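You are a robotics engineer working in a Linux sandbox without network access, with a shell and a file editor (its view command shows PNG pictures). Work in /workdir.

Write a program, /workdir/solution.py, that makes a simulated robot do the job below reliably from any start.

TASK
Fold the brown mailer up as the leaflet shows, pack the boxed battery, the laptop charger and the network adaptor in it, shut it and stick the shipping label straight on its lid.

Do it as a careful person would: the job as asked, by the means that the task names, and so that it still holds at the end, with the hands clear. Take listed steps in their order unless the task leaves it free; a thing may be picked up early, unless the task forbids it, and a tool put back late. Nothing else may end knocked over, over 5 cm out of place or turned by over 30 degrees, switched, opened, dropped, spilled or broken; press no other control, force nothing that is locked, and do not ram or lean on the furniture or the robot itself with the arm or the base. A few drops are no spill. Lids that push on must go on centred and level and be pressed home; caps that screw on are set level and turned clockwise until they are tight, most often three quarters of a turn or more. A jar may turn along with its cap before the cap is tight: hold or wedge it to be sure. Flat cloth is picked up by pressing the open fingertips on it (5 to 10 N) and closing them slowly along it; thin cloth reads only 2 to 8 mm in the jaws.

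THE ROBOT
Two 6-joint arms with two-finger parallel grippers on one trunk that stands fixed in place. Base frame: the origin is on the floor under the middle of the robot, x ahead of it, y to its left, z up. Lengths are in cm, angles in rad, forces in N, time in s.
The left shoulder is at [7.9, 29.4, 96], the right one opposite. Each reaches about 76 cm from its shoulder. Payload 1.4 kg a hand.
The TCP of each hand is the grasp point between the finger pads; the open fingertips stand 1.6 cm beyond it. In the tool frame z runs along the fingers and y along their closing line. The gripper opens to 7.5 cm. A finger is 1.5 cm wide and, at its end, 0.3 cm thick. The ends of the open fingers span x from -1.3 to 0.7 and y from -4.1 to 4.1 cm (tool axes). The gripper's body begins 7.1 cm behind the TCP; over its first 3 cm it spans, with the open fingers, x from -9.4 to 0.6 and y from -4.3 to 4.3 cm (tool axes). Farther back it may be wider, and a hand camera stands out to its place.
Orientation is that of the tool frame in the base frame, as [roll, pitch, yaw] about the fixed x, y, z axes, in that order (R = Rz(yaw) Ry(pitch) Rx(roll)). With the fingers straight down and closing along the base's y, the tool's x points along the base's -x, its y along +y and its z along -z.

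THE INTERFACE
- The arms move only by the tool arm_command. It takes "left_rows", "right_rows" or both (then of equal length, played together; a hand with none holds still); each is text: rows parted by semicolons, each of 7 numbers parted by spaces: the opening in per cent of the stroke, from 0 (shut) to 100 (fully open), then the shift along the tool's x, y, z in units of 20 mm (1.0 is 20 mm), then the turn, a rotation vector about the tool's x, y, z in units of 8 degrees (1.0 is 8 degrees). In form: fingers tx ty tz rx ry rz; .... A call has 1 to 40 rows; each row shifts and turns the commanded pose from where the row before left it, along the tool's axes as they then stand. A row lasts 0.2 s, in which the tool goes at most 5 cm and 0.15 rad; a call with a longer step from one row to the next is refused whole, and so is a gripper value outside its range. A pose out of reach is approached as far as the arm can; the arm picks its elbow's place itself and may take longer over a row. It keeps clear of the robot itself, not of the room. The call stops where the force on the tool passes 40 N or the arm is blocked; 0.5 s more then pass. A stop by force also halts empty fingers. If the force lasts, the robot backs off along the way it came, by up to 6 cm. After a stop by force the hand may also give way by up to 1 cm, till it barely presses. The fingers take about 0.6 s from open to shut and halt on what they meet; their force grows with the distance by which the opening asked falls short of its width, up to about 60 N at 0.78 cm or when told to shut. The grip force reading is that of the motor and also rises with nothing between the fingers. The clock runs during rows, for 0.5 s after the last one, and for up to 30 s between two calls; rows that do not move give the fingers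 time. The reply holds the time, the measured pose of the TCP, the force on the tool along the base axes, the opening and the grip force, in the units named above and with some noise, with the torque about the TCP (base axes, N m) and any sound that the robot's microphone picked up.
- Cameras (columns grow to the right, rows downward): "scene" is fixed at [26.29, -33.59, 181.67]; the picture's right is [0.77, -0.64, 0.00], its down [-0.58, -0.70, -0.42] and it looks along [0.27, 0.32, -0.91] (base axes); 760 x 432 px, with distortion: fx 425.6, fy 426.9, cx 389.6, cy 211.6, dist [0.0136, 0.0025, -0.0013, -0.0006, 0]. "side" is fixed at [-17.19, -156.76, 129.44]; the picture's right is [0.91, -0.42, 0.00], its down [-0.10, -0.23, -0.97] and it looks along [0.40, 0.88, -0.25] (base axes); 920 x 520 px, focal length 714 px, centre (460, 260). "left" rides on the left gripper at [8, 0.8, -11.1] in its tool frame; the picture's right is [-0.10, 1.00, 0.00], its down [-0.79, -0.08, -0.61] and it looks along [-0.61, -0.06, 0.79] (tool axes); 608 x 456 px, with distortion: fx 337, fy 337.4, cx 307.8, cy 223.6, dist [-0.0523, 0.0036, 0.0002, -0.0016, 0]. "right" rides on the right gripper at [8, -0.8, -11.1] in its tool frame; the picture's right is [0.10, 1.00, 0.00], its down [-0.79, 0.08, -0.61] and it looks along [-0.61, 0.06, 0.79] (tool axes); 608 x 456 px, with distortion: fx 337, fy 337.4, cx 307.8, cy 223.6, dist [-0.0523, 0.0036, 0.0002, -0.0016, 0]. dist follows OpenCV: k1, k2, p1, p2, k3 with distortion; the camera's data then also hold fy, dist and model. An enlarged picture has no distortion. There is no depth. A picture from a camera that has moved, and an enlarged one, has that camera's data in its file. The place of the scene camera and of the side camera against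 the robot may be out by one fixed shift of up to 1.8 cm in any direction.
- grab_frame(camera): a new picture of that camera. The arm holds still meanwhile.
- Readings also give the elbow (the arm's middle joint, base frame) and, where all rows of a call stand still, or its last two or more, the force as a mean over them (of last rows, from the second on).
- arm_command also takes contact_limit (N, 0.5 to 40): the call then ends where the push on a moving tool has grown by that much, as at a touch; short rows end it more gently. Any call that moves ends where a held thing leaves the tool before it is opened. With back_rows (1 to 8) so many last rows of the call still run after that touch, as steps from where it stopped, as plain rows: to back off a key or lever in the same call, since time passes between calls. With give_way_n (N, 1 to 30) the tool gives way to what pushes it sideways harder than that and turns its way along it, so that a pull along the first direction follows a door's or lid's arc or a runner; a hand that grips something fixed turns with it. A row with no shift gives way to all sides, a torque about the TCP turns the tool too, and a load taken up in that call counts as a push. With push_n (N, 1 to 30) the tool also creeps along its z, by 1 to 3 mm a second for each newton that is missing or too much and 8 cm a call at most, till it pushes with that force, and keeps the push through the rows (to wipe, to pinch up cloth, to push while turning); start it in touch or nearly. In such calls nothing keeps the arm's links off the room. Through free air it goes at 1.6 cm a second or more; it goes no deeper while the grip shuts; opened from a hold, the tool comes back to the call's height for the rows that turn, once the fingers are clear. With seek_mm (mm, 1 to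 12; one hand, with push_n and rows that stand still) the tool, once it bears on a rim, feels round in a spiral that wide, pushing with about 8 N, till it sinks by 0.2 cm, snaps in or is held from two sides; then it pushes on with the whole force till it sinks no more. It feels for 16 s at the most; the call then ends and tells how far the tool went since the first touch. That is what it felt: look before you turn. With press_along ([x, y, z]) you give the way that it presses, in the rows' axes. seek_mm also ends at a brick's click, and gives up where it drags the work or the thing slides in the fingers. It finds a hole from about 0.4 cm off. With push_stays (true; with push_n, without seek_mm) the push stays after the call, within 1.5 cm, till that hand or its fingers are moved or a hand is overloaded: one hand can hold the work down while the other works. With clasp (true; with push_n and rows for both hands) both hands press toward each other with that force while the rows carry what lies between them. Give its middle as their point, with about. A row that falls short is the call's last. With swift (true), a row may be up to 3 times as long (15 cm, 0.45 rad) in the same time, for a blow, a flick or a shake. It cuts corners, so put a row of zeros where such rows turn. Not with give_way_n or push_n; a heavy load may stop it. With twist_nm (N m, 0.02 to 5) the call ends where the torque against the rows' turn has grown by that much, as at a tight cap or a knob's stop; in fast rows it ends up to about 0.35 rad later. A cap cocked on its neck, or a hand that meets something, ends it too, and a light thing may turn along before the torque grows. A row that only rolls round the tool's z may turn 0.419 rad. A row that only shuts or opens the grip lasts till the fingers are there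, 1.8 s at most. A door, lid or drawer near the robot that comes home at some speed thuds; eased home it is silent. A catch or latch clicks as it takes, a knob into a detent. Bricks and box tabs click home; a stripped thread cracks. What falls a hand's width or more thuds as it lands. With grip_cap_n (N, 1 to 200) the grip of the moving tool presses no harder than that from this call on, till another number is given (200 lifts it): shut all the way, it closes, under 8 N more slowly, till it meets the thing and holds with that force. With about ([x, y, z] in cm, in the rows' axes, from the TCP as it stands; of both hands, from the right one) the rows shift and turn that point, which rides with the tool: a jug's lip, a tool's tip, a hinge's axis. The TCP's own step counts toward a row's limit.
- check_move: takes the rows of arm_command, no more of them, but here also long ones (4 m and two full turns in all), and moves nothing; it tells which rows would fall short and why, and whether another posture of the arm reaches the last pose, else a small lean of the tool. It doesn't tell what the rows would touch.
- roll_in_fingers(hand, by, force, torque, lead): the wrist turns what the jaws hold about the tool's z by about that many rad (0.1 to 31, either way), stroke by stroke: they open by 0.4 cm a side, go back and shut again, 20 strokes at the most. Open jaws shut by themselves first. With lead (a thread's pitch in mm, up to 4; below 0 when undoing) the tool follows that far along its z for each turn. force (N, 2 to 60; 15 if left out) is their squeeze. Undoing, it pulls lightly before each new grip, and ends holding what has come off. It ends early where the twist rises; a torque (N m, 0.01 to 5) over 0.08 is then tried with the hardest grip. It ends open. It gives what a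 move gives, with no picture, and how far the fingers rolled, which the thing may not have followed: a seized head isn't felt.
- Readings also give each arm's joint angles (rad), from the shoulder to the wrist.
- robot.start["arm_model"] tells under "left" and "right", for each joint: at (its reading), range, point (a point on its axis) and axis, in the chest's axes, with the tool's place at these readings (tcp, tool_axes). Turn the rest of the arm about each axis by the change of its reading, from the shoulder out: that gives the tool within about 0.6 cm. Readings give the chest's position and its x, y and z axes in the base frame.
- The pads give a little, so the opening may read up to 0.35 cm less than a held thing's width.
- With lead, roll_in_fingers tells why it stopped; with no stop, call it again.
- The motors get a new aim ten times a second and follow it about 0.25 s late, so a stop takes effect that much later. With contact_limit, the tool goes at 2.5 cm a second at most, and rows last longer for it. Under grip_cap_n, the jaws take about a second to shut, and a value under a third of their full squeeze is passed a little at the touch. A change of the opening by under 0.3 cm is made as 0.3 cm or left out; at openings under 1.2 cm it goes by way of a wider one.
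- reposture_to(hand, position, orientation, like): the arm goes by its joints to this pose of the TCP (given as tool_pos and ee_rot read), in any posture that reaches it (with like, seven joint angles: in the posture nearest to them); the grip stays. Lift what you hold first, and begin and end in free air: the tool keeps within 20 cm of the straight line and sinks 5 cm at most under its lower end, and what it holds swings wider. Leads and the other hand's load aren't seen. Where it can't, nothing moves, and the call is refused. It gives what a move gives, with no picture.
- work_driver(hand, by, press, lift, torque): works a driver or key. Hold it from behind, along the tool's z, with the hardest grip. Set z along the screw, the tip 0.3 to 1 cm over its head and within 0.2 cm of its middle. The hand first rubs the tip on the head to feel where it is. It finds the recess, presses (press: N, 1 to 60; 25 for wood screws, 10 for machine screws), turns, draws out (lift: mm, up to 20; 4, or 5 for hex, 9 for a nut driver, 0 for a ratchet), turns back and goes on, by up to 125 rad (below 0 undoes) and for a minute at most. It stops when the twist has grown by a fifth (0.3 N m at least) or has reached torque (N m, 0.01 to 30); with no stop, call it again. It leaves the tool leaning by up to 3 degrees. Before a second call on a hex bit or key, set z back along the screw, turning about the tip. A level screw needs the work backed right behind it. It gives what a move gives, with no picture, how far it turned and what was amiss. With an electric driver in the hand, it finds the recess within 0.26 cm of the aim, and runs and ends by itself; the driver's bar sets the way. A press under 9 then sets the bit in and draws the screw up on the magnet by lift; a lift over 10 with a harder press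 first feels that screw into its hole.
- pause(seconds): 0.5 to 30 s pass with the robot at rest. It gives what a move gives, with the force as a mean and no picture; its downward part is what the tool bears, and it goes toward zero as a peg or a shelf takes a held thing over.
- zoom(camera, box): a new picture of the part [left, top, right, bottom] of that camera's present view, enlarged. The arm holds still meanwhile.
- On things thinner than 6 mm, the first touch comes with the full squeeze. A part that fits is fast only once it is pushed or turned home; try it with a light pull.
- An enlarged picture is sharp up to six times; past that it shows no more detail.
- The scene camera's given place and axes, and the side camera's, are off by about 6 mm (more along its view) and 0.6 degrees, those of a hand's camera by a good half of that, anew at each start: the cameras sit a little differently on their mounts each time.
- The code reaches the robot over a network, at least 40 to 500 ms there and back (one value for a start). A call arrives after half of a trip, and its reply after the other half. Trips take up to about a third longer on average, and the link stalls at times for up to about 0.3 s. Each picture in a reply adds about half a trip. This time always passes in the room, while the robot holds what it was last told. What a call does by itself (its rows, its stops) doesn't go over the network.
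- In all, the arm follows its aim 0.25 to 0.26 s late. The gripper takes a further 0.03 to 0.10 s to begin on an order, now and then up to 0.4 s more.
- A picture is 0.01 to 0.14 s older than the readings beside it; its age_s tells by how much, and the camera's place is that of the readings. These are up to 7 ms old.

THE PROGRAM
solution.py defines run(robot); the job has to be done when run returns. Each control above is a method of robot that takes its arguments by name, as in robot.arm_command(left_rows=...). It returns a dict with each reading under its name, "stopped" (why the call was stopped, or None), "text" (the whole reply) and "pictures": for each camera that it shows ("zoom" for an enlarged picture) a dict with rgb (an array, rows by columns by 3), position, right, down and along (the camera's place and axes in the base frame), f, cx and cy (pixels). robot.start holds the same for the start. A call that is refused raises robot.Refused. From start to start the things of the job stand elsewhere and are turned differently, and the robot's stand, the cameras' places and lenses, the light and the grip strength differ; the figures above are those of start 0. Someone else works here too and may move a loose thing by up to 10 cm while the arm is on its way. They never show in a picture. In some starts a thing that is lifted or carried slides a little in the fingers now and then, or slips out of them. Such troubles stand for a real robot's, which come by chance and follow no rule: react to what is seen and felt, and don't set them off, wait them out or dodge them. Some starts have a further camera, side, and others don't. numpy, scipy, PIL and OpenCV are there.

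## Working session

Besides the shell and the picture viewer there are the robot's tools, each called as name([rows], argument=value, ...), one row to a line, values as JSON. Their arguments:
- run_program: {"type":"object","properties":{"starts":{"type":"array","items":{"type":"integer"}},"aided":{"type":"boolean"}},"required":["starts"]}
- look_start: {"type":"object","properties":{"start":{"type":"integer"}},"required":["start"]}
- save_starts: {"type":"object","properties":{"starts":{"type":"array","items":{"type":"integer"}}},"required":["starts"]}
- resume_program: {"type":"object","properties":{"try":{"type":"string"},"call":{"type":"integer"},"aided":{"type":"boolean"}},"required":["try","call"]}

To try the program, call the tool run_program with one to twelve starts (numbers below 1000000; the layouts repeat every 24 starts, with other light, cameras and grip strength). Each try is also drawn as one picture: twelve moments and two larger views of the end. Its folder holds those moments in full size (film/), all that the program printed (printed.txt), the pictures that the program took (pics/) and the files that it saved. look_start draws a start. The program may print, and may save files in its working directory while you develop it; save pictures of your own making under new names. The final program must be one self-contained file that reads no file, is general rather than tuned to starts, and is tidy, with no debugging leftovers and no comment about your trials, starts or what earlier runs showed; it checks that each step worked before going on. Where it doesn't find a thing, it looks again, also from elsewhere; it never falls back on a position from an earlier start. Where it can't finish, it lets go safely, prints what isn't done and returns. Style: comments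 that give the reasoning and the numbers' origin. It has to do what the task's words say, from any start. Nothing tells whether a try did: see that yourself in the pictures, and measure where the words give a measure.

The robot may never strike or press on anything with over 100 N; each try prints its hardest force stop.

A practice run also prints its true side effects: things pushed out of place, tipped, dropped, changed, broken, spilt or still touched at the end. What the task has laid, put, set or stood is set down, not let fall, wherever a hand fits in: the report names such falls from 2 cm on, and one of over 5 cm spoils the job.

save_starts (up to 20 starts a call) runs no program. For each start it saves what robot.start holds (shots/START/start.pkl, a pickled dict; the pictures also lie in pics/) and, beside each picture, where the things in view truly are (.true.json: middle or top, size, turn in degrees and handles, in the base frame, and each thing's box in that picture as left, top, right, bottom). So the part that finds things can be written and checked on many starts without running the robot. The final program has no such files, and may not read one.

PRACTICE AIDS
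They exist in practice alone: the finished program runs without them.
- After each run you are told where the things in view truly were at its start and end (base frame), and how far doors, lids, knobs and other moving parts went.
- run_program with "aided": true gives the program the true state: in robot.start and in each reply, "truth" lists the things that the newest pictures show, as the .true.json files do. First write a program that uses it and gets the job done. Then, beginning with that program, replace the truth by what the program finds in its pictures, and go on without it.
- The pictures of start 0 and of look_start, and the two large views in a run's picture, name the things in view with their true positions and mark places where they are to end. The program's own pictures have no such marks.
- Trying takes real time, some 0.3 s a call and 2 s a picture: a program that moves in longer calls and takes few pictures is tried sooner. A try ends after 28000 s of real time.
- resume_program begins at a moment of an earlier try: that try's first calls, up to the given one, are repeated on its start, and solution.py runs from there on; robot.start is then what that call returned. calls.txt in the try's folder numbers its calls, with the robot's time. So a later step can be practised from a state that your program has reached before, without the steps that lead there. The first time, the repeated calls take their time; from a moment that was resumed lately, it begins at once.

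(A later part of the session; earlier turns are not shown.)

```bash
cd /workdir; cat $(dev/last)/log.txt | grep -v trunk | cut -c1-220 | tail -n +6
```

```text
op28 w2.10 g1 r t=235 tip [ 9.48 -1.28  3.51] aim [ 9.45 -1.2   3.6 ] F [0.2 0.  0.3]   | [42.3, 1.5, 74.1] -91.0 0 | bw=53 fw=91 lbe=72 lfe=84 rbe=89 rfe=89 riw=92 row=89 rwt=73
op18 w1.23 g6 r t=236 tip [ 9.98 -1.2   3.5 ] aim [ 9.82 -1.2   3.8 ] F [ 0.  -0.5  1.6]   | [42.3, 1.5, 74.1] -91.0 0 | bw=53 fw=91 lbe=72 lfe=84 rbe=89 rfe=89 riw=105 row=90 rwt=70
shut w0.87 g26 r t=238 tip [10.   -1.27  3.53] aim [ 9.82 -1.2   3.8 ] F [-0.1 -0.4  1.3]   | [42.3, 1.5, 74.1] -91.0 0 | bw=53 fw=91 lbe=72 lfe=84 rbe=90 rfe=90 riw=111 row=90 rwt=69
press 5 r t=239 tip [ 9.97 -1.36  3.43] aim [ 9.82 -1.2   3.8 ] F [ 0.1 -0.5 -3.2]   | [42.3, 1.5, 74.1] -91.0 0 | bw=53 fw=91 lbe=72 lfe=84 rbe=90 rfe=90 riw=111 row=90 rwt=69
press 10 r t=240 tip [10.07 -1.38  3.39] aim [ 9.82 -1.2   3.8 ] F [ 0.1 -0.6 -8.1]   | [42.3, 1.5, 74.1] -91.0 0 | bw=53 fw=91 lbe=72 lfe=84 rbe=90 rfe=90 riw=111 row=90 rwt=69
press 15 r t=241 tip [10.26 -1.54  3.23] aim [ 9.82 -1.2   3.8 ] F [  0.1  -0.7 -12.7]   | [42.3, 1.5, 74.1] -91.0 0 | bw=53 fw=91 lbe=72 lfe=84 rbe=90 rfe=90 riw=111 row=90 rwt=69
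press 20 r t=242 tip [10.31 -1.72  3.1 ] aim [ 9.82 -1.2   3.8 ] F [  0.3  -0.9 -17.2]   | [42.3, 1.5, 74.1] -91.0 0 | bw=53 fw=91 lbe=72 lfe=84 rbe=90 rfe=90 riw=111 row=90 rwt=69
press 25 r t=243 tip [10.45 -1.9   2.96] aim [ 9.82 -1.2   3.8 ] F [  0.4  -1.1 -21.9]   | [42.3, 1.5, 74.1] -91.0 0 | bw=53 fw=91 lbe=72 lfe=84 rbe=90 rfe=90 riw=111 row=90 rwt=69
open r t=247 tip [10.1  -1.32  3.44] aim [10.45 -1.9   2.96] F [ 0.  -0.2 -1.3]   | [42.3, 1.5, 74.1] -91.0 0 | bw=53 fw=91 lbe=72 lfe=84 rbe=89 rfe=89 riw=100 row=89 rwt=67
away r t=250 tip [22.03 -4.91 14.1 ] aim [22. -5. 14.] F [-0.4 -0.  -0.5]   | [42.3, 1.5, 74.1] -91.0 0 | bw=53 fw=92 lbe=72 lfe=84 rfe=87 riw=66 row=51 rwt=44
end l t=256 tip [-21.93  -4.93  14.  ] aim [-22.  -5.  14.] F [-0.1 -0.2  0.3]   | [42.3, 1.5, 74.1] -91.0 0 | lbe=72 lfe=84 rbe=69 rfe=84 riw=66 row=51 rwt=44
```

```bash
cd /workdir; ls; ls src exp dev; wc -l src/*.py exp/*.py; cat exp/e.py
```

```text
build.py
dev
exp
pics
runs
shots
solution.py
src
start0
dev:
b
cal6.pkl
calfit.py
calmodel.py
calsave.py
dry.py
hand.py
kin0.py
last
lib.py
opt.py
ov.py
p1.py
plan.py
probe.py
py
rect.py
sheet.py
stiff.py
tops.py
util.py

exp:
base.py
cal.py
cal4.py
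dbg.py
e.py
fold.py

src:
10_geom.py
20_mailer.py
25_body.py
30_motion.py
35_plan.py
  114 src/10_geom.py
   98 src/20_mailer.py
   81 src/25_body.py
  127 src/30_motion.py
   66 src/35_plan.py
  112 exp/base.py
   24 exp/cal.py
    6 exp/cal4.py
   65 exp/dbg.py
   32 exp/e.py
   35 exp/fold.py
  760 total
def side_up(R,side):
    k=SG[side]; o='left' if k>0 else 'right'; B,V=box(R); Y=-1.2
    T=R.aim(o); a=walls(R)['front']; C=B@pose(p=(0,-4.9,.15)); T=C@pose(rot([-rad(91-a),0,0]))@inv(C)@T
    R.move(o,[T,shifted(T,(0,0,4.5))],speed=6); say(R,B,o,'lifted')
    ST=lambda o,t:{side+' outer':o,side+' top':t/2,side+' inner':t/2}
    def at(o,t,op,key,f=1.):
        F=panel_frames(ST(o,t))[side+' inner']; p=apply(F,(k*np.interp(t,(10,60),(23.3,22.6)),Y,-.5)); p[2]=max(p[2],.6); Rm=O(k,*key)
        return H(B,p,Rm,np.array([0,-op*.0375*k*np.sign(Rm[0,1]),1.6])),B[:3,:3]@F[:3,2]*f,op
    k0=(-52,20,-8); T0=at(0,0,0,k0)[0]
    R.move(side,[shifted(T0,V(k*5,0,5)),shifted(T0,V(k*5,0,0)),T0],speed=10,grip=0); say(R,B,side,'under')
    R.move(o,[T,(T,V(0,0,-15))],speed=5); say(R,B,o,'down'); B,V=box(R)
    R.move(side,[at(a,0,0,k0,1.3) for a in range(5,46,10)],speed=8); say(R,B,side,45)
    R.move(side,[at(a,5,0,(-52,20+(a-45)/5,-8),1.3) for a in range(55,96,10)],speed=8); say(R,B,side,95)
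    KEY=lambda t:(np.interp(t,(10,90),(-52,-20)),29,np.interp(t,(10,90),(-8,0)))
    R.move(side,[at(90,t,min(100,(t-10)*2.5),KEY(t),2.5) for t in range(10,51,10)],speed=6); say(R,B,side,'t50',np.array([0,3.75,1.6]))
    R.move(side,[at(90,t,100,KEY(t),3) for t in range(60,101,10)],speed=6); say(R,B,side,'t90',np.array([0,3.75,1.6]))
def roll(R,side):
    k=SG[side]; B,V=box(R); Y=-1.2
    def at(x,z,op,tx,F):
        Rm=O(k,tx,28,0); return H(B,(k*x,Y,z),Rm,np.array([0,op*.0375*k*np.sign(Rm[0,1]),1.6])),V(k*F[0],0,F[1]),op
    for a in ((11.2,4.3,80,-18,(-1,-3)),(10.6,3.2,70,-14,(-1,-3)),(10.5,3.,58,-9,(0,-2)),(10.5,3.2,42,-3,(0,-1)),(10.5,3.6,28,0,(0,0)),(10.5,3.8,18,0,(0,0))):
        R.move(side,[at(*a)]*2,speed=4); say(R,B,side,'op%d w%.2f g%.0f'%(a[2],R.reply[side+'_gripper_width'],R.reply[side+'_grip_force']))
    T=R.aim(side)
    R.move(side,[T]*5,grip=0,grip_cap_n=12); say(R,B,side,'shut w%.2f g%.0f'%(R.reply[side+'_gripper_width'],R.reply[side+'_grip_force']))
    for f in (5,10,15,20,25):
        R.move(side,[(T,V(0,0,-f))]); say(R,B,side,'press %d'%f)
    R.move(side,[R.at(side)])
    T=R.aim(side); R.move(side,[T]*3,grip=40,grip_cap_n=200); say(R,B,side,'open'); R.move(side,[shifted(T,V(0,-3,7)),H(B,M(k,[22,-5,14]),O(k,-30,15,45))]); say(R,B,side,'away')
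def up1(R): side_up(R,'right')
def roll1(R):
    roll(R,'right'); unpinch(R,'left'); B,V=box(R); say(R,B,'left','end'); shot(R,B,'scene',(0,0,5),20)
def run(robot): steps_run(robot,[ears2,up1,roll1])
```

```bash
cd /workdir; cat exp/base.py; cat exp/dbg.py; cat dev/b
```

```text
def pull(R):
    B,V=box(R); G=pose(rot(UP*rad(-90)),[42.3,-1,74])
    P=lambda B,k,y,z: hand(B,[k*17,y,z],[0,.25,-1],[k,-.3,0])
    both(R,lambda s,k:[P(B,k,6.5,5)],grip=0)
    both(R,lambda s,k:[P(B,k,6.5,.3),(P(B,k,6.5,.1),V(0,0,-2))],4)
    both(R,lambda s,k:[(P(blend(B,G,t),k,5.3,.1),V(0,-2.2,-2)) for t in (0,.25,.5,.75,1)],4)
    both(R,lambda s,k:[P(G,k,6.5,.5),P(G,k,6.5,8)],8); say(R,G,'right')
def resync(R,side):
    T=R.read(side); R.reply=R.robot.reposture_to(hand=side,position=[float(v) for v in T[:3,3]],orientation=[float(v) for v in Rotation.from_matrix(T[:3,:3]).as_euler('xyz')])
    R.cmd[side]=T; R.goal[side]=R.cal[side].true_pose(T); R.push[side]=np.zeros(3)
def arc(a,r,X,off=.45): return np.array([X,-4.9-r*np.cos(rad(a))-off*np.sin(rad(a)),max(.15,.15+r*np.sin(rad(a))-off*np.cos(rad(a)))])
def keyed(keys):
    ks=sorted(keys); v=np.array([keys[k] for k in ks],float)
    return lambda a: ori(*[np.interp(a,ks,v[:,i]) for i in range(3)])
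class Push:
    def __init__(s,R,side,B,crease,panel,point,keys,moment,rest=None,tip=TIP,floor=.25):
        s.__dict__.update(locals()); s.ori=keyed(keys); s.rest=rest or {}
        _,p,ax,_=PANELS[crease]; s.r=abs(np.cross([*ax,0],np.array(point)-[*p,0])[2])
    def geo(s,a):
        F=panel_frames({**s.rest,s.crease:a})[s.panel]; p=apply(F,s.point); p[2]=max(p[2],s.floor); return p,F[:3,2]
    def at(s,a,k=1.,out=0):
        p,n=s.geo(a); return (H(s.B,p-n*out,s.ori(a),s.tip),s.B[:3,:3]@n*k*s.moment/s.r)
    def now(s,a0):
        t=apply(inv(s.B)@s.R.at(s.side),s.tip); A=np.arange(a0-60,a0+30,.5)
        return A[np.argmin([abs((t-s.geo(a)[0])@s.geo(a)[1]) for a in A])]
    def go(s,a0,a1,k0=1,k1=1,speed=8,**o):
        n=max(1,int(abs(a1-a0)/6)); s.R.move(s.side,[s.at(a0+(a1-a0)*i/n,k0+(k1-k0)*i/n) for i in range(n+1)],speed=speed,**o)
    def apex(s,a,k=1):
        for i in range(3):
            e=a-s.now(a); say(s.R,s.B,s.side,'apex %.0f e %.1f k %.2f'%(a,e,k),s.tip)
            if e<2: break
            k+=min(rad(e)*s.r*2.2*s.r/s.moment,1.); s.R.move(s.side,[s.at(a,k)])
        return k
def crack(R):
    B,V=box(R)
    op=40; Rm=ori(0,8,-90); tip=np.array([0.,-op*.0375*np.sign(Rm[1,1]),1.6]); X=-4
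    P=lambda y,z: H(B,[X,y,z],Rm,tip)
    E=lambda a,r=17.02: P(4.9-r*np.cos(rad(a)),r*np.sin(rad(a))+.05)
    R.move('left',P(-13,8),grip=op)
    hold(R,'right',[2,8,.3],ori(-35,10,10),20)
    push=6
    for attempt in range(3):
        R.move('left',[P(-13,2)])
        R.move('left',[P(-13,.05),(P(-13,.05),V(0,0,-2.5)),(E(0),V(0,push+1,-2.5))],speed=3); say(R,B,'left','',tip)
        F=lambda a: (lambda c,s: V(0,push*c+2*s,2*c-push*s))(np.cos(rad(a)),np.sin(rad(a)))
        R.move('left',[(E(a),F(a)) for a in range(3,46,3)],speed=8); say(R,B,'left',45,tip)
        ok=np.linalg.norm(apply(R.at('left'),tip)-apply(E(45),tip))<1.5
        R.move('left',[E(45),E(25,19),P(-14.5,4)],speed=8); say(R,B,'left','off',tip)
        if ok: break
def front(R):
    B,V=box(R); X=-5; Rm=ori(16,35,-90)
    R.move('left',[H(B,[X,-13.8,3],Rm),H(B,[X,-13.8,.5],Rm)],grip=0,speed=8)
    R.move('left',[H(B,[X,-10.6,.5],Rm)],speed=4); say(R,B,'left','in')
    unhold(R,'right',4); say(R,B,'left','free')
    hold(R,'right',[1,0,.3],ori(-11,3,17),20,above=5); B,V=box(R); say(R,B,'left','held')
    P=Push(R,'left',B,'front','front',(X,-4.9-5.6,-.5),{0:(16,35,-90),90:(22,40,-90)},26)
    P.go(5,30,.5,1.2,speed=5); say(R,B,'left',30)
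    P.go(30,60,1.2,1,speed=5); say(R,B,'left',60)
    P.go(60,90); k=P.apex(90)
    P.go(90,35,k,0); say(R,B,'left','back')
    unhold(R,'right',3); hold(R,'right',[2,3.8,.3],ori(-21,3,0),20,above=3)
def over(R):
    B,V=box(R); X=-5
    P=Push(R,'left',B,'front','front',(X,-4.9-6,-.5),{0:(16,35,-90),90:(22,40,-90)},24)
    P.go(35,90,0,1); P.go(90,135,1,1.3); P.go(135,148,1.3,3); say(R,B,'left','apex')
    P.go(148,75,2,0,15); say(R,B,'left','back')
    R.move('left',[H(B,[X,-10,11],P.ori(90))]); say(R,B,'left','end')
def back(R):
    B,V=box(R)
    unhold(R,'right',3); hold(R,'right',[7,0.5,.3],ori(-35,8,80),20,above=3); B,V=box(R)
    P=Push(R,'left',B,'back','flap',(-8.7,24.5,-.9),{12:(42,34,15),60:(62,22,15),146:(62,20,15)},28,tip=np.array([.3,0,-1.2]))
    T=P.at(9,0)[0]
    R.move('left',[H(B,[-16,-5,14],ori(30,30,0)),shifted(T,V(-6,-2,7)),shifted(T,V(-5,0,0))]); say(R,B,'left')
    R.move('left',[T],speed=4); say(R,B,'left','in',P.tip)
    P.go(9,30,0,1,10); say(R,B,'left',30,P.tip)
    P.go(30,70,1,1,12); say(R,B,'left',70,P.tip)
    P.go(70,35,1,0,15); say(R,B,'left',35,P.tip)
    R.move('right',[R.aim('right'),shifted(R.aim('right'),V(3,0,3))]); say(R,B,'left','free',P.tip)
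    B,V=box(R); hold(R,'right',[20.5,0,.3],ori(-40,0,90),25,100,above=3); B,V=box(R); P.B=B; a0=35
    for A in (140,150):
        P.go(a0,a0+55,0,1,15); P.go(a0+55,A,speed=15); say(R,B,'left',A,P.tip); a0=A-80
        P.go(A,a0,1,0,20); say(R,B,'left','back',P.tip)
        
    R.move('left',[shifted(R.aim('left'),V(-10,0,0))]); unhold(R,'right',6); say(R,B,'left','end')
    shot(R,B,'scene',(0,0,3),25)
def M(k,p): return np.array(p,float)*(k,1,1)
def O(k,tx,ty,az): return ori(k*tx,ty,k*az)
def walls(R):
    return {n:ang(R,n+' wall') for n in ('front','back')}
def pinch(R,side,force=15):
    k=SG[side]; B,V=box(R); a=walls(R)['front']
    Rm=rot([rad(90-a),0,0])@O(k,-20,0,90); p=apply(panel_frames({'front':a})['front'],(k*6,-4.9-4.2,0))
    T=H(B,p,Rm)
    R.move(side,[H(B,M(k,[22,-5,14]),O(k,-30,15,45)),shifted(T,V(k*1,-.5,6)),T],grip=55)
    R.move(side,[T]*4,grip=0); R.mem['pinch']=T; R.move(side,[(T,V(0,0,-force))]); say(R,B,side,'pinch %.2f'%R.reply[side+'_gripper_width'])
def unpinch(R,side):
    k=SG[side]; B,V=box(R); T=R.aim(side)
    R.move(side,[T]); R.move(side,[T]*3,grip=45); R.move(side,[shifted(T,V(k,-.5,6)),H(B,M(k,[22,-5,14]),O(k,-30,15,45))])
def ears(R,side):
    k=SG[side]
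    for which,y,key in (('front',-1,(-58,15,-10)),('back',1,(-55,35,-30))):
        B,V=box(R); name='%s %s ear'%(side,which); key=(k*key[0],key[1],k*key[2])
        P=Push(R,side,B,name,name,(k*13.1,y*6.8,-.6),{0:key},9,rest=walls(R))
        T=P.at(-25,0)[0]
        R.move(side,[shifted(T,V(k*6,0,6)),shifted(T,V(k*3,0,1)),T],grip=0)
        P.go(-25,20,0,1,6); say(R,B,side,20); P.go(20,90,speed=6); say(R,B,side,90); P.go(90,148,speed=6); say(R,B,side,148)
        P.go(148,70,1,0,10); R.move(side,[shifted(R.aim(side),V(k*6,0,3))]); say(R,B,side,'off')
def ears1(R):
    R.move('left',[H(box(R)[0],[-25,0,16],ori(30,15,-30))],grip=0)
    pinch(R,'right'); ears(R,'left'); shot(R,box(R)[0],'scene',(0,0,3),20)
def ears2(R):
    unpinch(R,'right'); pinch(R,'left'); ears(R,'right'); shot(R,box(R)[0],'scene',(0,0,3),20)
import pickle
np.set_printoptions(precision=2,suppress=True,linewidth=220)
def truth(reply):
    return {t['name'].replace('brown mailer ',''):t for t in reply['truth']}
def true_box(reply):
    m=truth(reply)['brown mailer']
    return pose(rot(UP*rad(m['yaw'])),[m['centre'][0],m['centre'][1],74.0])
def angs(reply):
    t=truth(reply); m=t.get('brown mailer',{})
    return '%s %s %s | '%(m.get('centre'),m.get('yaw'),m.get('tilt'))+' '.join('%s=%.0f'%(''.join(w[0] for w in n.split()),v['now']) for n,v in sorted(t.items()) if abs(v.get('now',0))>.5)
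TIP=np.array([0,0,1.6])
def hand(B,p,z,x,tip=TIP):
    Rm=frame(z,x); return B@pose(Rm,np.array(p,float)-Rm@tip)
def say(R,B,side,tag='',tip=TIP):
    T=inv(B)@R.at(side); A=inv(B)@R.aim(side)
    print(tag,side[0],'t=%.0f'%R.reply['clock'],'tip',apply(T,tip),'aim',apply(A,tip),'F',np.round(R.felt(side)@B[:3,:3],1),R.reply['stopped'] or '',[l for l in R.reply['text'].split(chr(10)) if 'sound' in l or 'click' in l or 'hear' in l] or '', '|',angs(R.reply) if 'truth' in R.reply else '')
def shot(R,B,cam='scene',p=(0,4,3),r=30):
    v=View(R.robot.start['pictures'][cam]) if not hasattr(R,'views') else R.views[cam]
    P=apply(B,p); c=v.project(P); h=r*v.f[0]/np.linalg.norm(P-v.T[:3,3])
    R.last=R.robot.zoom(camera=cam,box=[float(max(0,c[0]-h)),float(max(0,c[1]-h*.57)),float(min(v.size[0],c[0]+h)),float(min(v.size[1],c[1]+h*.57))])
    return R.last['pictures']['zoom']
import builtins
_log=[]
def print(*a,**k):
    with open('log.txt','a') as f: builtins.print(*a,file=f)
def ang(R,n): return SEEN.get(n,np.nan)
import base64
RESUME=None
SEEN={}
class Counting:
    def __init__(s,robot,n=0): s._r=robot; s.n=n; s.start=robot.start; s.Refused=robot.Refused
    def __getattr__(s,name):
        f=getattr(s._r,name)
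        def g(**k):
            r=f(**k); s.n+=1
            SEEN.update({n:v['now'] for n,v in truth(r).items() if 'now' in v} if 'truth' in r else {})
            snd=[l for l in r['text'].replace('. ',chr(10)).split(chr(10)) if any(w in l.lower() for w in ('sound','click','thud','crack','heard'))]
            if snd: print('   SOUND',s.n,snd)
            return r
        return g
def steps_run(robot,steps):
    robot=Counting(robot); R=setup(robot); names=[f.__name__ for f in steps]; first=0
    if RESUME:
        st=pickle.loads(base64.b64decode(RESUME)); robot.n=st['n']; first=names.index(st['done'])+1
        R.cmd,R.goal,R.push,R.grip,R.mem=st['state']; SEEN.update(st.get('seen',{})); R.views={c:View(p) for c,p in st['cams'].items()}; cams=st['cams']
    else:
        R.mem={}; cams={c:{**robot.start['pictures'][c],'rgb':np.zeros(np.shape(robot.start['pictures'][c]['rgb'])[:2]+(0,))} for c in ('scene','side')}; R.views={c:View(p) for c,p in cams.items()}
    for f in steps[first:]:
        print('==',f.__name__); r=f(R)
        pickle.dump(dict(seen=SEEN,n=robot.n,done=f.__name__,state=(R.cmd,R.goal,R.push,R.grip,R.mem),cams=cams),open('state_%s.pkl'%f.__name__,'wb'))
        if r is False: break
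def box(R):
    t=truth(R.reply)
    if 'brown mailer' in t: R.mem['B']=true_box(R.reply)
    B=R.mem['B']; return B,(lambda *f: B[:3,:3]@np.array(f,float))
SG={'left':-1,'right':1}
def both(R,fn,speed=15,grip=None):
    return R.play({s:R.steps(s,fn(s,SG[s]),speed,grip) for s in SIDES})
def hold(R,side,p,Rm,force=20,grip=0,above=6):
    B,V=box(R); p=np.array(p,float)
    R.move(side,H(B,p+[0,0,above],Rm),grip=grip)
    R.move(side,[H(B,p+[0,0,1.5],Rm)],speed=10)
    R.move(side,[H(B,p,Rm),(H(B,p,Rm),V(0,0,-force))],speed=4); say(R,B,side,'hold')
def unhold(R,side,up=8):
    R.move(side,[R.aim(side),shifted(R.aim(side),[0,0,up])],speed=10)
#!/bin/bash
cd /workdir; python3 build.py exp/dbg.py exp/cal4.py exp/base.py exp/e.py "$@" && python3 dev/dry.py 4 ${POSE:-42.1 1.4 -89}
```

```bash
cd /workdir; cat src/*.py
```

```text
import itertools
import math

import cv2
import numpy as np
from scipy.optimize import least_squares
from scipy.spatial import ConvexHull
from scipy.spatial.distance import cdist
from scipy.spatial.transform import Rotation

# ---------------------------------------------------------------------------
# Geometry helpers. Lengths are in cm; poses are 4 x 4 matrices.
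# ---------------------------------------------------------------------------
SIDES = ("left", "right")
UP = np.array([0.0, 0.0, 1.0])
rad = math.radians


def unit(v):
    v = np.asarray(v, float)
    return v / np.linalg.norm(v)


def rot(vector):
    return cv2.Rodrigues(np.asarray(vector, float))[0]


def rotvec(R):
    return Rotation.from_matrix(R).as_rotvec()


def pose(R=None, p=(0, 0, 0)):
    T = np.eye(4)
    if R is not None:
        T[:3, :3] = R
    T[:3, 3] = p
    return T


def inv(T):
    return pose(T[:3, :3].T, -T[:3, :3].T @ T[:3, 3])


def apply(T, points):
    return np.asarray(points, float) @ T[:3, :3].T + T[:3, 3]


def shifted(T, d):
    return pose(T[:3, :3], T[:3, 3] + np.asarray(d, float))


def blend(A, B, t):
    turn = rotvec(A[:3, :3].T @ B[:3, :3])
    return pose(A[:3, :3] @ rot(turn * t), A[:3, 3] * (1 - t) + B[:3, 3] * t)


def wrap(a):
    return (a + math.pi) % (2 * math.pi) - math.pi


def frame(z, x):
    """Tool axes with the fingers along z and the tool's x as near to x as that allows."""
    z = unit(z)
    y = unit(np.cross(z, x))
    return np.column_stack([np.cross(y, z), y, z])


# ---------------------------------------------------------------------------
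# Arm kinematics: robot.start["arm_model"] turned back to zero readings. The
# left arm's joints 1, 5 and 6 count the other way round; here both arms use
# the right arm's signs, and joint 5 is counted from its middle.
# ---------------------------------------------------------------------------
SHOULDER = {"left": np.array([6.0, 30.0, 96.0]), "right": np.array([6.0, -30.0, 96.0])}
LINKS = np.array([[0, 0, 0], [2.0, 0, 0], [0, 0, 26.4], [-6.0, 0, 24.5], [0, 0, 7.4], [0, 0, 0]])
JOINT_AXES = np.array([[0, 0, 1], [0, 1, 0], [0, 1, 0], [0, 1, 0], [1, 0, 0], [0, 0, 1]], float)
WRIST_TO_TCP = np.array([4.4, 0.0, 16.63])
JOINT_LOW = np.array([-2.58, -1.536, 0.035, -1.536, -1.536, -2.059])
JOINT_HIGH = np.array([2.58, 2.059, 3.054, 1.536, 1.536, 2.059])


def joints_of(reply, side):
    q = reply[side + "_joint angles"]
    s = 1 if side == "right" else -1
    return np.array([s * q[0], q[1], q[3], q[4], s * (q[5] - math.pi / 2), s * q[6]])


def chain(side, q):
    """The frames of the six links and, last, of the tool."""
    T, frames = pose(p=SHOULDER[side]), []
    for link, axis, angle in zip(LINKS, JOINT_AXES, q):
        T = T @ pose(rot(axis * angle), link)
        frames.append(T)
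    return frames + [T @ pose(p=WRIST_TO_TCP)]


def solve_arm(side, T):
    """Elbow-up joint angles for a tool pose, and how much room (rad) the tightest joint has left."""
    w = T[:3, 3] - T[:3, :3] @ WRIST_TO_TCP - SHOULDER[side]
    q1 = math.atan2(w[1], w[0])
    c, s = math.cos(q1), math.sin(q1)
    M = np.array([[c, s, 0], [-s, c, 0], [0, 0, 1]]) @ T[:3, :3]
    q5 = -math.asin(min(1.0, max(-1.0, M[1, 2])))
    pitch = math.atan2(M[0, 2], M[2, 2]) % (2 * math.pi)
    q6 = math.atan2(M[1, 0], M[1, 1])
    r = math.hypot(w[0], w[1]) - LINKS[1, 0] - LINKS[4, 2] * math.sin(pitch)
    h = w[2] - LINKS[4, 2] * math.cos(pitch)
    upper, fore = LINKS[2, 2], math.hypot(LINKS[3, 0], LINKS[3, 2])
    bend = (r * r + h * h - upper ** 2 - fore ** 2) / (2 * upper * fore)
    elbow = math.acos(min(1.0, max(-1.0, bend)))
    q2 = math.atan2(r, h) - math.atan2(fore * math.sin(elbow), upper + fore * math.cos(elbow))
    q3 = elbow - math.atan2(LINKS[3, 0], LINKS[3, 2])
    q = np.array([q1, q2, q3, pitch - q2 - q3, q5, q6])
    # A nearly straight elbow counts as a limit too: there the arm has no reach to spare.
    return q, min((q - JOINT_LOW).min(), (JOINT_HIGH - q).min(), (0.97 - bend) * 3)


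# ---------------------------------------------------------------------------
# The mailer. Its own frame lies on the table under the middle of its bottom
# panel: X along its length, Y from the front wall to the lid, Z up. Outlines
# are those of the flat die-cut blank, measured in enlarged pictures.
# ---------------------------------------------------------------------------
TABLE_Z = 74.0
BOARD = 0.3


def mirrored(points):
    return [(-x, y) for x, y in points[::-1]]


def both_halves(points):
    return points + mirrored(points)


def die_line():
    """name -> (parent, point on the crease, its axis, outline); a positive turn folds a panel up."""
    panels = {
        "bottom": (None, (0, 0), (0, 0), both_halves([(10.32, -4.9), (10.32, 4.9)])),
        "front": ("bottom", (0, -4.9), (-1, 0), both_halves([(9.98, -12.12), (9.98, -4.9)])),
        "back": ("bottom", (0, 4.9), (1, 0), both_halves([(9.98, 4.9), (9.98, 12.2)])),
        "lid": ("back", (0, 12.2), (1, 0), both_halves([(9.22, 12.2), (9.22, 21.68)])),
        "flap": ("lid", (0, 21.68), (1, 0), both_halves(
            [(8.68, 21.68), (8.68, 26.15), (8.52, 26.98), (8.05, 27.67), (7.33, 28.14), (6.5, 28.3)])),
    }
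    ear = [(9.98, 5.23), (13.94, 5.23), (14.35, 5.64), (14.35, 10.36), (11.87, 11.83), (9.98, 11.98)]
    ends = {
        "front ear": ("front", 9.98, [(x, -y) for x, y in ear[::-1]]),
        "back ear": ("back", 9.98, ear),
        "outer": ("bottom", 10.32, [(10.32, -4.9), (10.8, -5.02), (17.62, -5.02), (17.62, 5.02),
                                    (10.8, 5.02), (10.32, 4.9)]),
        "top": ("outer", 17.62, [(17.62, -4.62), (18.31, -4.62), (18.31, 4.62), (17.62, 4.62)]),
        "inner": ("top", 18.31, [(18.31, -4.62), (25.22, -4.32), (25.22, 4.32), (18.31, 4.62)]),
        "wing": ("lid", 9.22, [(9.22, 12.46), (10.24, 12.56), (11.28, 12.93), (12.34, 13.47), (13.4, 14.27),
                               (14.42, 15.23), (15.48, 16.48), (15.48, 18.77), (9.22, 21.0)]),
    }
    for name, (parent, x, outline) in ends.items():
        for side, s in (("left", -1), ("right", 1)):
            up = parent if parent in panels else side + " " + parent
            panels[side + " " + name] = (up, (s * x, 0), (0, -s), outline if s > 0 else mirrored(outline))
    return panels


PANELS = die_line()
CREASES = [name for name in PANELS if name != "bottom"]


def panel_frames(angles):
    """Where each panel's flat coordinates lie in the mailer's frame, for crease angles in degrees."""
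    frames = {"bottom": pose(p=(0, 0, BOARD / 2))}
    for name in CREASES:
        parent, point, axis, _ = PANELS[name]
        R = rot(np.array([*axis, 0.0]) * rad(angles.get(name, 0.0)))
        p = np.array([*point, 0.0])
        frames[name] = frames[parent] @ pose(R, p - R @ p)
    return frames


# ---------------------------------------------------------------------------
# Pictures
# ---------------------------------------------------------------------------
class View:
    """A picture with its camera: T is the camera's pose (x right, y down, z along)."""

    def __init__(self, picture):
        self.rgb = np.asarray(picture["rgb"])
        axes = np.column_stack([picture["right"], picture["down"], picture["along"]])
        u, _, vt = np.linalg.svd(axes)
        self.T = pose(u @ vt, picture["position"])
        self.f = np.array([picture["f"], picture.get("fy", picture["f"])], float)
        self.c = np.array([picture["cx"], picture["cy"]], float)
        self.dist = np.array(picture.get("dist", np.zeros(5)), float)
        self.size = np.array(self.rgb.shape[1::-1])

    def project(self, points, T=None):
        P = apply(inv(self.T if T is None else T), points)
        n = P[..., :2] / np.maximum(P[..., 2:], 1e-3)
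        k1, k2, p1, p2, _ = self.dist
        x, y = n[..., 0], n[..., 1]
        r2 = np.minimum(x * x + y * y, 3.0)
        k = 1 + k1 * r2 + k2 * r2 * r2
        d = np.stack([x * k + 2 * p1 * x * y + p2 * (r2 + 2 * x * x),
                      y * k + p1 * (r2 + 2 * y * y) + 2 * p2 * x * y], -1)
        return d * self.f + self.c

    def rays(self, pixels, T=None):
        K = np.array([[self.f[0], 0, self.c[0]], [0, self.f[1], self.c[1]], [0, 0, 1]])
        pixels = np.asarray(pixels, float)
        n = cv2.undistortPoints(pixels.reshape(-1, 1, 2), K, self.dist).reshape(pixels.shape)
        return np.concatenate([n, np.ones_like(n[..., :1])], -1) @ (self.T if T is None else T)[:3, :3].T

    def on_plane(self, pixels, z):
        d = self.rays(pixels)
        return self.T[:3, 3] + d * ((z - self.T[2, 3]) / d[..., 2:])


# ---------------------------------------------------------------------------
# The robot's shape as balls (x, y, z, radius), for keeping clear of things
# ---------------------------------------------------------------------------
def ball_row(a, b, radius, gap=None):
    a, b = np.array(a, float), np.array(b, float)
    n = math.ceil(np.linalg.norm(b - a) / (gap or radius)) + 1
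    return np.column_stack([np.linspace(a, b, n), np.full(n, radius)])


def finger_balls():
    """One finger with its pad at y = 0: a triangular plate that thickens toward the hand."""
    rows = []
    for z in (1.45, 1.0, 0.5, 0.0, -0.6, -1.2, -2.0, -2.8, -3.6, -4.4, -5.3):
        r = np.interp(z, (-5.7, -1.2, 1.6), (2.5, 0.7, 0.3)) / 2
        back = np.interp(z, (-5.5, -3.9, 1.6), (-9.4, -5.5, -0.5))
        rows.append(ball_row((0.65 - r, r, z), (back + r, r, z), r, max(0.6, 1.5 * r)))
    return np.vstack(rows)


FINGER = finger_balls()
PALM = np.vstack([ball_row((-0.6, y, -7.6), (-8.2, y, -7.6), 1.35, 1.9) for y in (-3.1, -1.0, 1.0, 3.1)]
                 + [ball_row((-4.4, 0, -10.5), (-4.4, 0, -14.5), 3.2, 2.0),
                    ball_row((-8.6, 0, -9.8), (-8.6, 0, -10.2), 1.5),
                    ball_row((-1.0, 0, -11.5), (7.0, 0, -11.5), 0.8, 1.2)])


def hand_balls(side, opening):
    """In the tool's frame; opening in per cent."""
    one = FINGER + (0, opening * 0.0375, 0, 0)
    camera = [[8.5, 0.8 if side == "left" else -0.8, -11.6, 2.0]]
    return np.vstack([one, one * (1, -1, 1, 1), PALM, camera])


def placed(T, balls):
    return np.column_stack([apply(T, balls[:, :3]), balls[:, 3]])


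WRIST = np.vstack([ball_row((0, 0, -1.5), (0, 0, 0), 3.4), ball_row((-3.0, 0, 0), (-7.0, 0, 0), 3.3)])
WRIST_LINK = np.vstack([ball_row((0, -1.5, 0), (0, 1.5, 0), 3.8), ball_row((-2.5, 0, 2.0), (-4.5, 0, 5.0), 3.0)])
FOREARM = ball_row((-6.0, 0, 3.0), (-6.0, 0, 22.0), 3.4)


def arm_balls(side, T, opening):
    """Hand, wrist and forearm in the base frame."""
    frames = chain(side, solve_arm(side, T)[0])
    wrist = pose(frames[3][:3, :3], frames[4][:3, 3])
    return np.vstack([placed(T, hand_balls(side, opening)), placed(wrist, WRIST),
                      placed(frames[3], WRIST_LINK), placed(frames[2], FOREARM)])


def gap_between(a, b):
    return (cdist(a[:, :3], b[:, :3]) - a[:, 3:] - b[:, 3]).min()


def gaps_to_mailer(balls, frames, names=PANELS):
    """The least gap between balls (in the mailer's frame) and each panel; all outlines are convex."""
    gaps = {}
    for name in names:
        P = apply(inv(frames[name]), balls[:, :3])
        normals, offsets = OUTLINE_PLANES[name]
        beside = np.maximum((P[:, :2] @ normals.T - offsets).max(1), 0)
        gaps[name] = (np.hypot(beside, np.maximum(abs(P[:, 2]) - BOARD / 2, 0)) - balls[:, 3]).min()
    return gaps


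def outline_planes(outline):
    hull = ConvexHull(outline).equations
    return hull[:, :2], -hull[:, 2]


OUTLINE_PLANES = {name: outline_planes(panel[3]) for name, panel in PANELS.items()}


def gap_to_trunk(balls):
    """The slab that carries the arms and the arms' feet, as large as check_move takes them."""
    x, y, z, r = balls.T
    slab = np.hypot(np.maximum(x - 16, 0), np.maximum(np.maximum(z - 86, 78 - z), 0))
    foot = np.hypot(np.maximum(np.hypot(x - 6, abs(y) - 30) - 13, 0), np.maximum(np.maximum(z - 94, 80 - z), 0))
    return (np.minimum(slab, foot) - r).min()


STIFFNESS = np.array([80.0, 80.0, 80.0, 10.0, 10.0, 10.0])
TIP = np.array([0.0, 0.0, 1.6])


def jacobian(side, q):
    """Metres that the fingertips move for a radian of each joint."""
    frames = chain(side, q)
    tip = apply(frames[-1], TIP)
    return np.column_stack([np.cross(F[:3, :3] @ axis, tip - F[:3, 3]) / 100 for F, axis in zip(frames, JOINT_AXES)])


class Calibration:
    """How an arm truly stands: zero errors of its joints, a small shift and tilt of its foot,
    and the seat of its camera."""

    def __init__(self, side, x=None):
        x = np.zeros(17) if x is None else x
        self.side, self.x, self.offsets = side, x, x[:6]
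        S = pose(p=SHOULDER[side])
        self.foot = S @ pose(rot([x[6], x[7], 0]), x[8:11]) @ inv(S)
        self.seat = pose(rot(x[11:14]), x[14:17])

    def true_pose(self, T):
        return self.foot @ chain(self.side, solve_arm(self.side, T)[0] + self.offsets)[-1]

    def joints(self, T):
        return solve_arm(self.side, inv(self.foot) @ T)[0] - self.offsets

    def command(self, T, push=None):
        q = self.joints(T)
        if push is not None:
            q = q + jacobian(self.side, q).T @ push / STIFFNESS
        return chain(self.side, q)[-1]


class Robot:
    def __init__(self, robot):
        self.robot = robot
        self.reply = robot.start
        self.cal = {s: Calibration(s) for s in SIDES}
        self.cmd = {s: self.read(s) for s in SIDES}
        self.goal = dict(self.cmd)
        self.push = {s: np.zeros(3) for s in SIDES}
        self.grip = {s: 100.0 for s in SIDES}

    def read(self, side):
        R = Rotation.from_euler("xyz", self.reply[side + "_ee_rot"]).as_matrix()
        return pose(R, self.reply[side + "_tool_pos"])

    def at(self, side):
        return self.cal[side].true_pose(self.read(side))

    def aim(self, side):
        return self.goal[side]

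    def set_cal(self, side, cal):
        self.cal[side] = cal
        self.goal[side] = cal.true_pose(self.cmd[side])

    def force(self, side):
        return np.array(self.reply[side + "_contact_force"])

    def felt(self, side):
        q = solve_arm(side, self.read(side))[0]
        torque = (solve_arm(side, self.cmd[side])[0] - q) * STIFFNESS
        w = 1 / np.array([0.3, 0.3, 0.3, 0.07, 0.07, 0.07])
        return np.linalg.lstsq(jacobian(side, q).T * w[:, None], torque * w, rcond=None)[0]

    def steps(self, side, goals, speed, grip=None):
        out, A, F = [], self.goal[side], self.push[side]
        g = self.grip[side] if grip is None else grip
        for goal in goals:
            B, G, *rest = goal if isinstance(goal, tuple) else (goal, np.zeros(3))
            h = rest[0] if rest else g
            G = np.asarray(G, float)
            n = max(np.linalg.norm(B[:3, 3] - A[:3, 3]) / (speed * 0.2), np.linalg.norm(G - F) / 2.5, abs(h - g) / 12,
                    np.linalg.norm(rotvec(A[:3, :3].T @ B[:3, :3])) / min(0.12, 0.03 + speed * 0.01), 1)
            n = math.ceil(n - 1e-6)
            out += [(blend(A, B, (k + 1) / n), F + (G - F) * (k + 1) / n, g + (h - g) * (k + 1) / n) for k in range(n)]
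            A, F, g = B, G, h
        return out

    def play(self, plans, **options):
        n = max(len(p) for p in plans.values())
        plans = {s: p + [p[-1]] * (n - len(p)) for s, p in plans.items()}
        for s, p in plans.items():
            room = min(solve_arm(s, row[0])[1] for row in p)
            if room < 0.03:
                print('!! tight', s, round(room, 2), min((solve_arm(s, row[0]) for row in p), key=lambda a: a[1])[0])
        track = {s: plans.get(s, [(self.goal[s], 0, self.grip[s])] * n) for s in SIDES}
        gap = min(gap_between(*(arm_balls(s, track[s][k][0], track[s][k][2]) for s in SIDES)) for k in range(0, n, 2))
        for s, p in plans.items():
            g = min(gap_to_trunk(arm_balls(s, row[0], row[2])) for row in p)
            if g < 1:
                print('!! trunk', s, round(g, 1))
        if gap < 2:
            print('!! hands', round(gap, 1))
        for first in range(0, n, 40):
            rows = {}
            for side, plan in plans.items():
                text = []
                for T, F, g in plan[first:first + 40]:
                    C = self.cal[side].command(T, F)
                    D = inv(self.cmd[side]) @ C
                    row = [g, *(D[:3, 3] / 2.0), *(rotvec(D[:3, :3]) / rad(8))]
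                    text.append(" ".join("%.5f" % v for v in row))
                    self.cmd[side], self.goal[side], self.push[side], self.grip[side] = C, T, F, g
                rows[side + "_rows"] = ";".join(text)
            self.reply = self.robot.arm_command(**rows, **options)
            if "short" in self.reply["text"]:
                print('!! short', [l for l in self.reply["text"].split(chr(10)) if 'short' in l])
            if self.reply["stopped"]:
                for side in plans:
                    self.cmd[side], self.goal[side], self.push[side] = self.read(side), self.at(side), np.zeros(3)
                return self.reply["stopped"]
        return None

    def move(self, side, goals, speed=15, grip=None, **options):
        if not isinstance(goals, list):
            goals = [goals]
        return self.play({side: self.steps(side, goals, speed, grip)}, **options)

    def picture(self, camera):
        self.last = self.robot.grab_frame(camera=camera)
        return self.last["pictures"][camera]


# ---------------------------------------------------------------------------
# Choosing how to hold a hand
# ---------------------------------------------------------------------------
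def ori(tx, ty, az):
    """Tool axes in the mailer's frame: the fingers point down, swung tx degrees toward +X and ty toward +Y;
    the camera stands toward the front (az = 0), the right (90) or the left (-90)."""
    return rot([rad(ty), -rad(tx), 0]) @ frame(-UP, [math.sin(rad(az)), -math.cos(rad(az)), 0])


def H(B, p, Rm, tip=TIP):
    return B @ pose(Rm, np.array(p, float) - Rm @ tip)


def margins(side, B, T, opening, frames=None, other=None, tip=TIP, skip=(), zone=2.0):
    room = solve_arm(side, T)[1]
    if room < 0:
        return dict(room=room * 20 - 1)
    balls = arm_balls(side, T, opening)
    m = dict(room=room * 20, trunk=gap_to_trunk(balls))
    d = np.minimum(*(np.linalg.norm(balls[:, :3] - apply(T, tip * (1, s, 1)), axis=1) for s in (1, -1)))
    near = placed(inv(B), balls[d > zone])
    w = np.minimum(d[d > zone] / 8, 1)
    m["table"] = ((near[:, 2] - near[:, 3]) / w).min()
    for fr in frames or ():
        for n in fr:
            if n not in skip:
                P = apply(inv(fr[n]), near[:, :3])
                N, o = OUTLINE_PLANES[n]
                g = np.hypot(np.maximum((P[:, :2] @ N.T - o).max(1), 0), np.maximum(abs(P[:, 2]) - .15, 0))
                m[n] = min(m.get(n, 99), ((g - near[:, 3]) / w).min())
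    if other is not None:
        m["other"] = gap_between(balls, other) - 1
    return m


def swept(side, poses, opening):
    balls = np.vstack([arm_balls(side, T, opening) for T in poses])
    return balls[np.unique(np.round(balls / (1.5, 1.5, 1.5, 0.7)), axis=0, return_index=True)[1]]


def choose(side, B, path, opening, tx=range(-60, 61, 15), ty=range(-30, 76, 15), az=range(-180, 180, 30),
           other=None, tip=TIP, skip=(), cap=2.5, ok=None, top=1, zone=2.0):
    """path: (point, [angles, ...]) pairs."""
    path = [(p, [panel_frames(a) for a in states]) for p, states in path]
    order = [0, len(path) - 1] + list(range(1, len(path) - 1)) if len(path) > 1 else [0]
    found, floor = [], -3
    for option in itertools.product(tx, ty, az):
        Rm = ori(*option)
        if ok and not ok(Rm):
            continue
        worst, total = (99, ""), 0
        for i in order:
            m = margins(side, B, H(B, path[i][0], Rm, tip), opening, path[i][1], other, tip, skip, zone)
            k = min(m, key=m.get)
            worst = min(worst, (m[k], "%s@%d" % (k, i)))
            total += sum(min(v - cap - 3, 0) for v in m.values()) / len(path)
            if worst[0] < floor:
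                break
        else:
            found.append((min(worst[0], cap) + 0.01 * total, worst, option))
            floor = max(floor, min(worst[0], cap) - (0.3 if top == 1 else 1.5))
    found.sort(reverse=True)
    print("   choose", side, [(f[2], round(float(f[1][0]), 1), f[1][1]) for f in found[:top]])
    return ori(*found[0][2])
```

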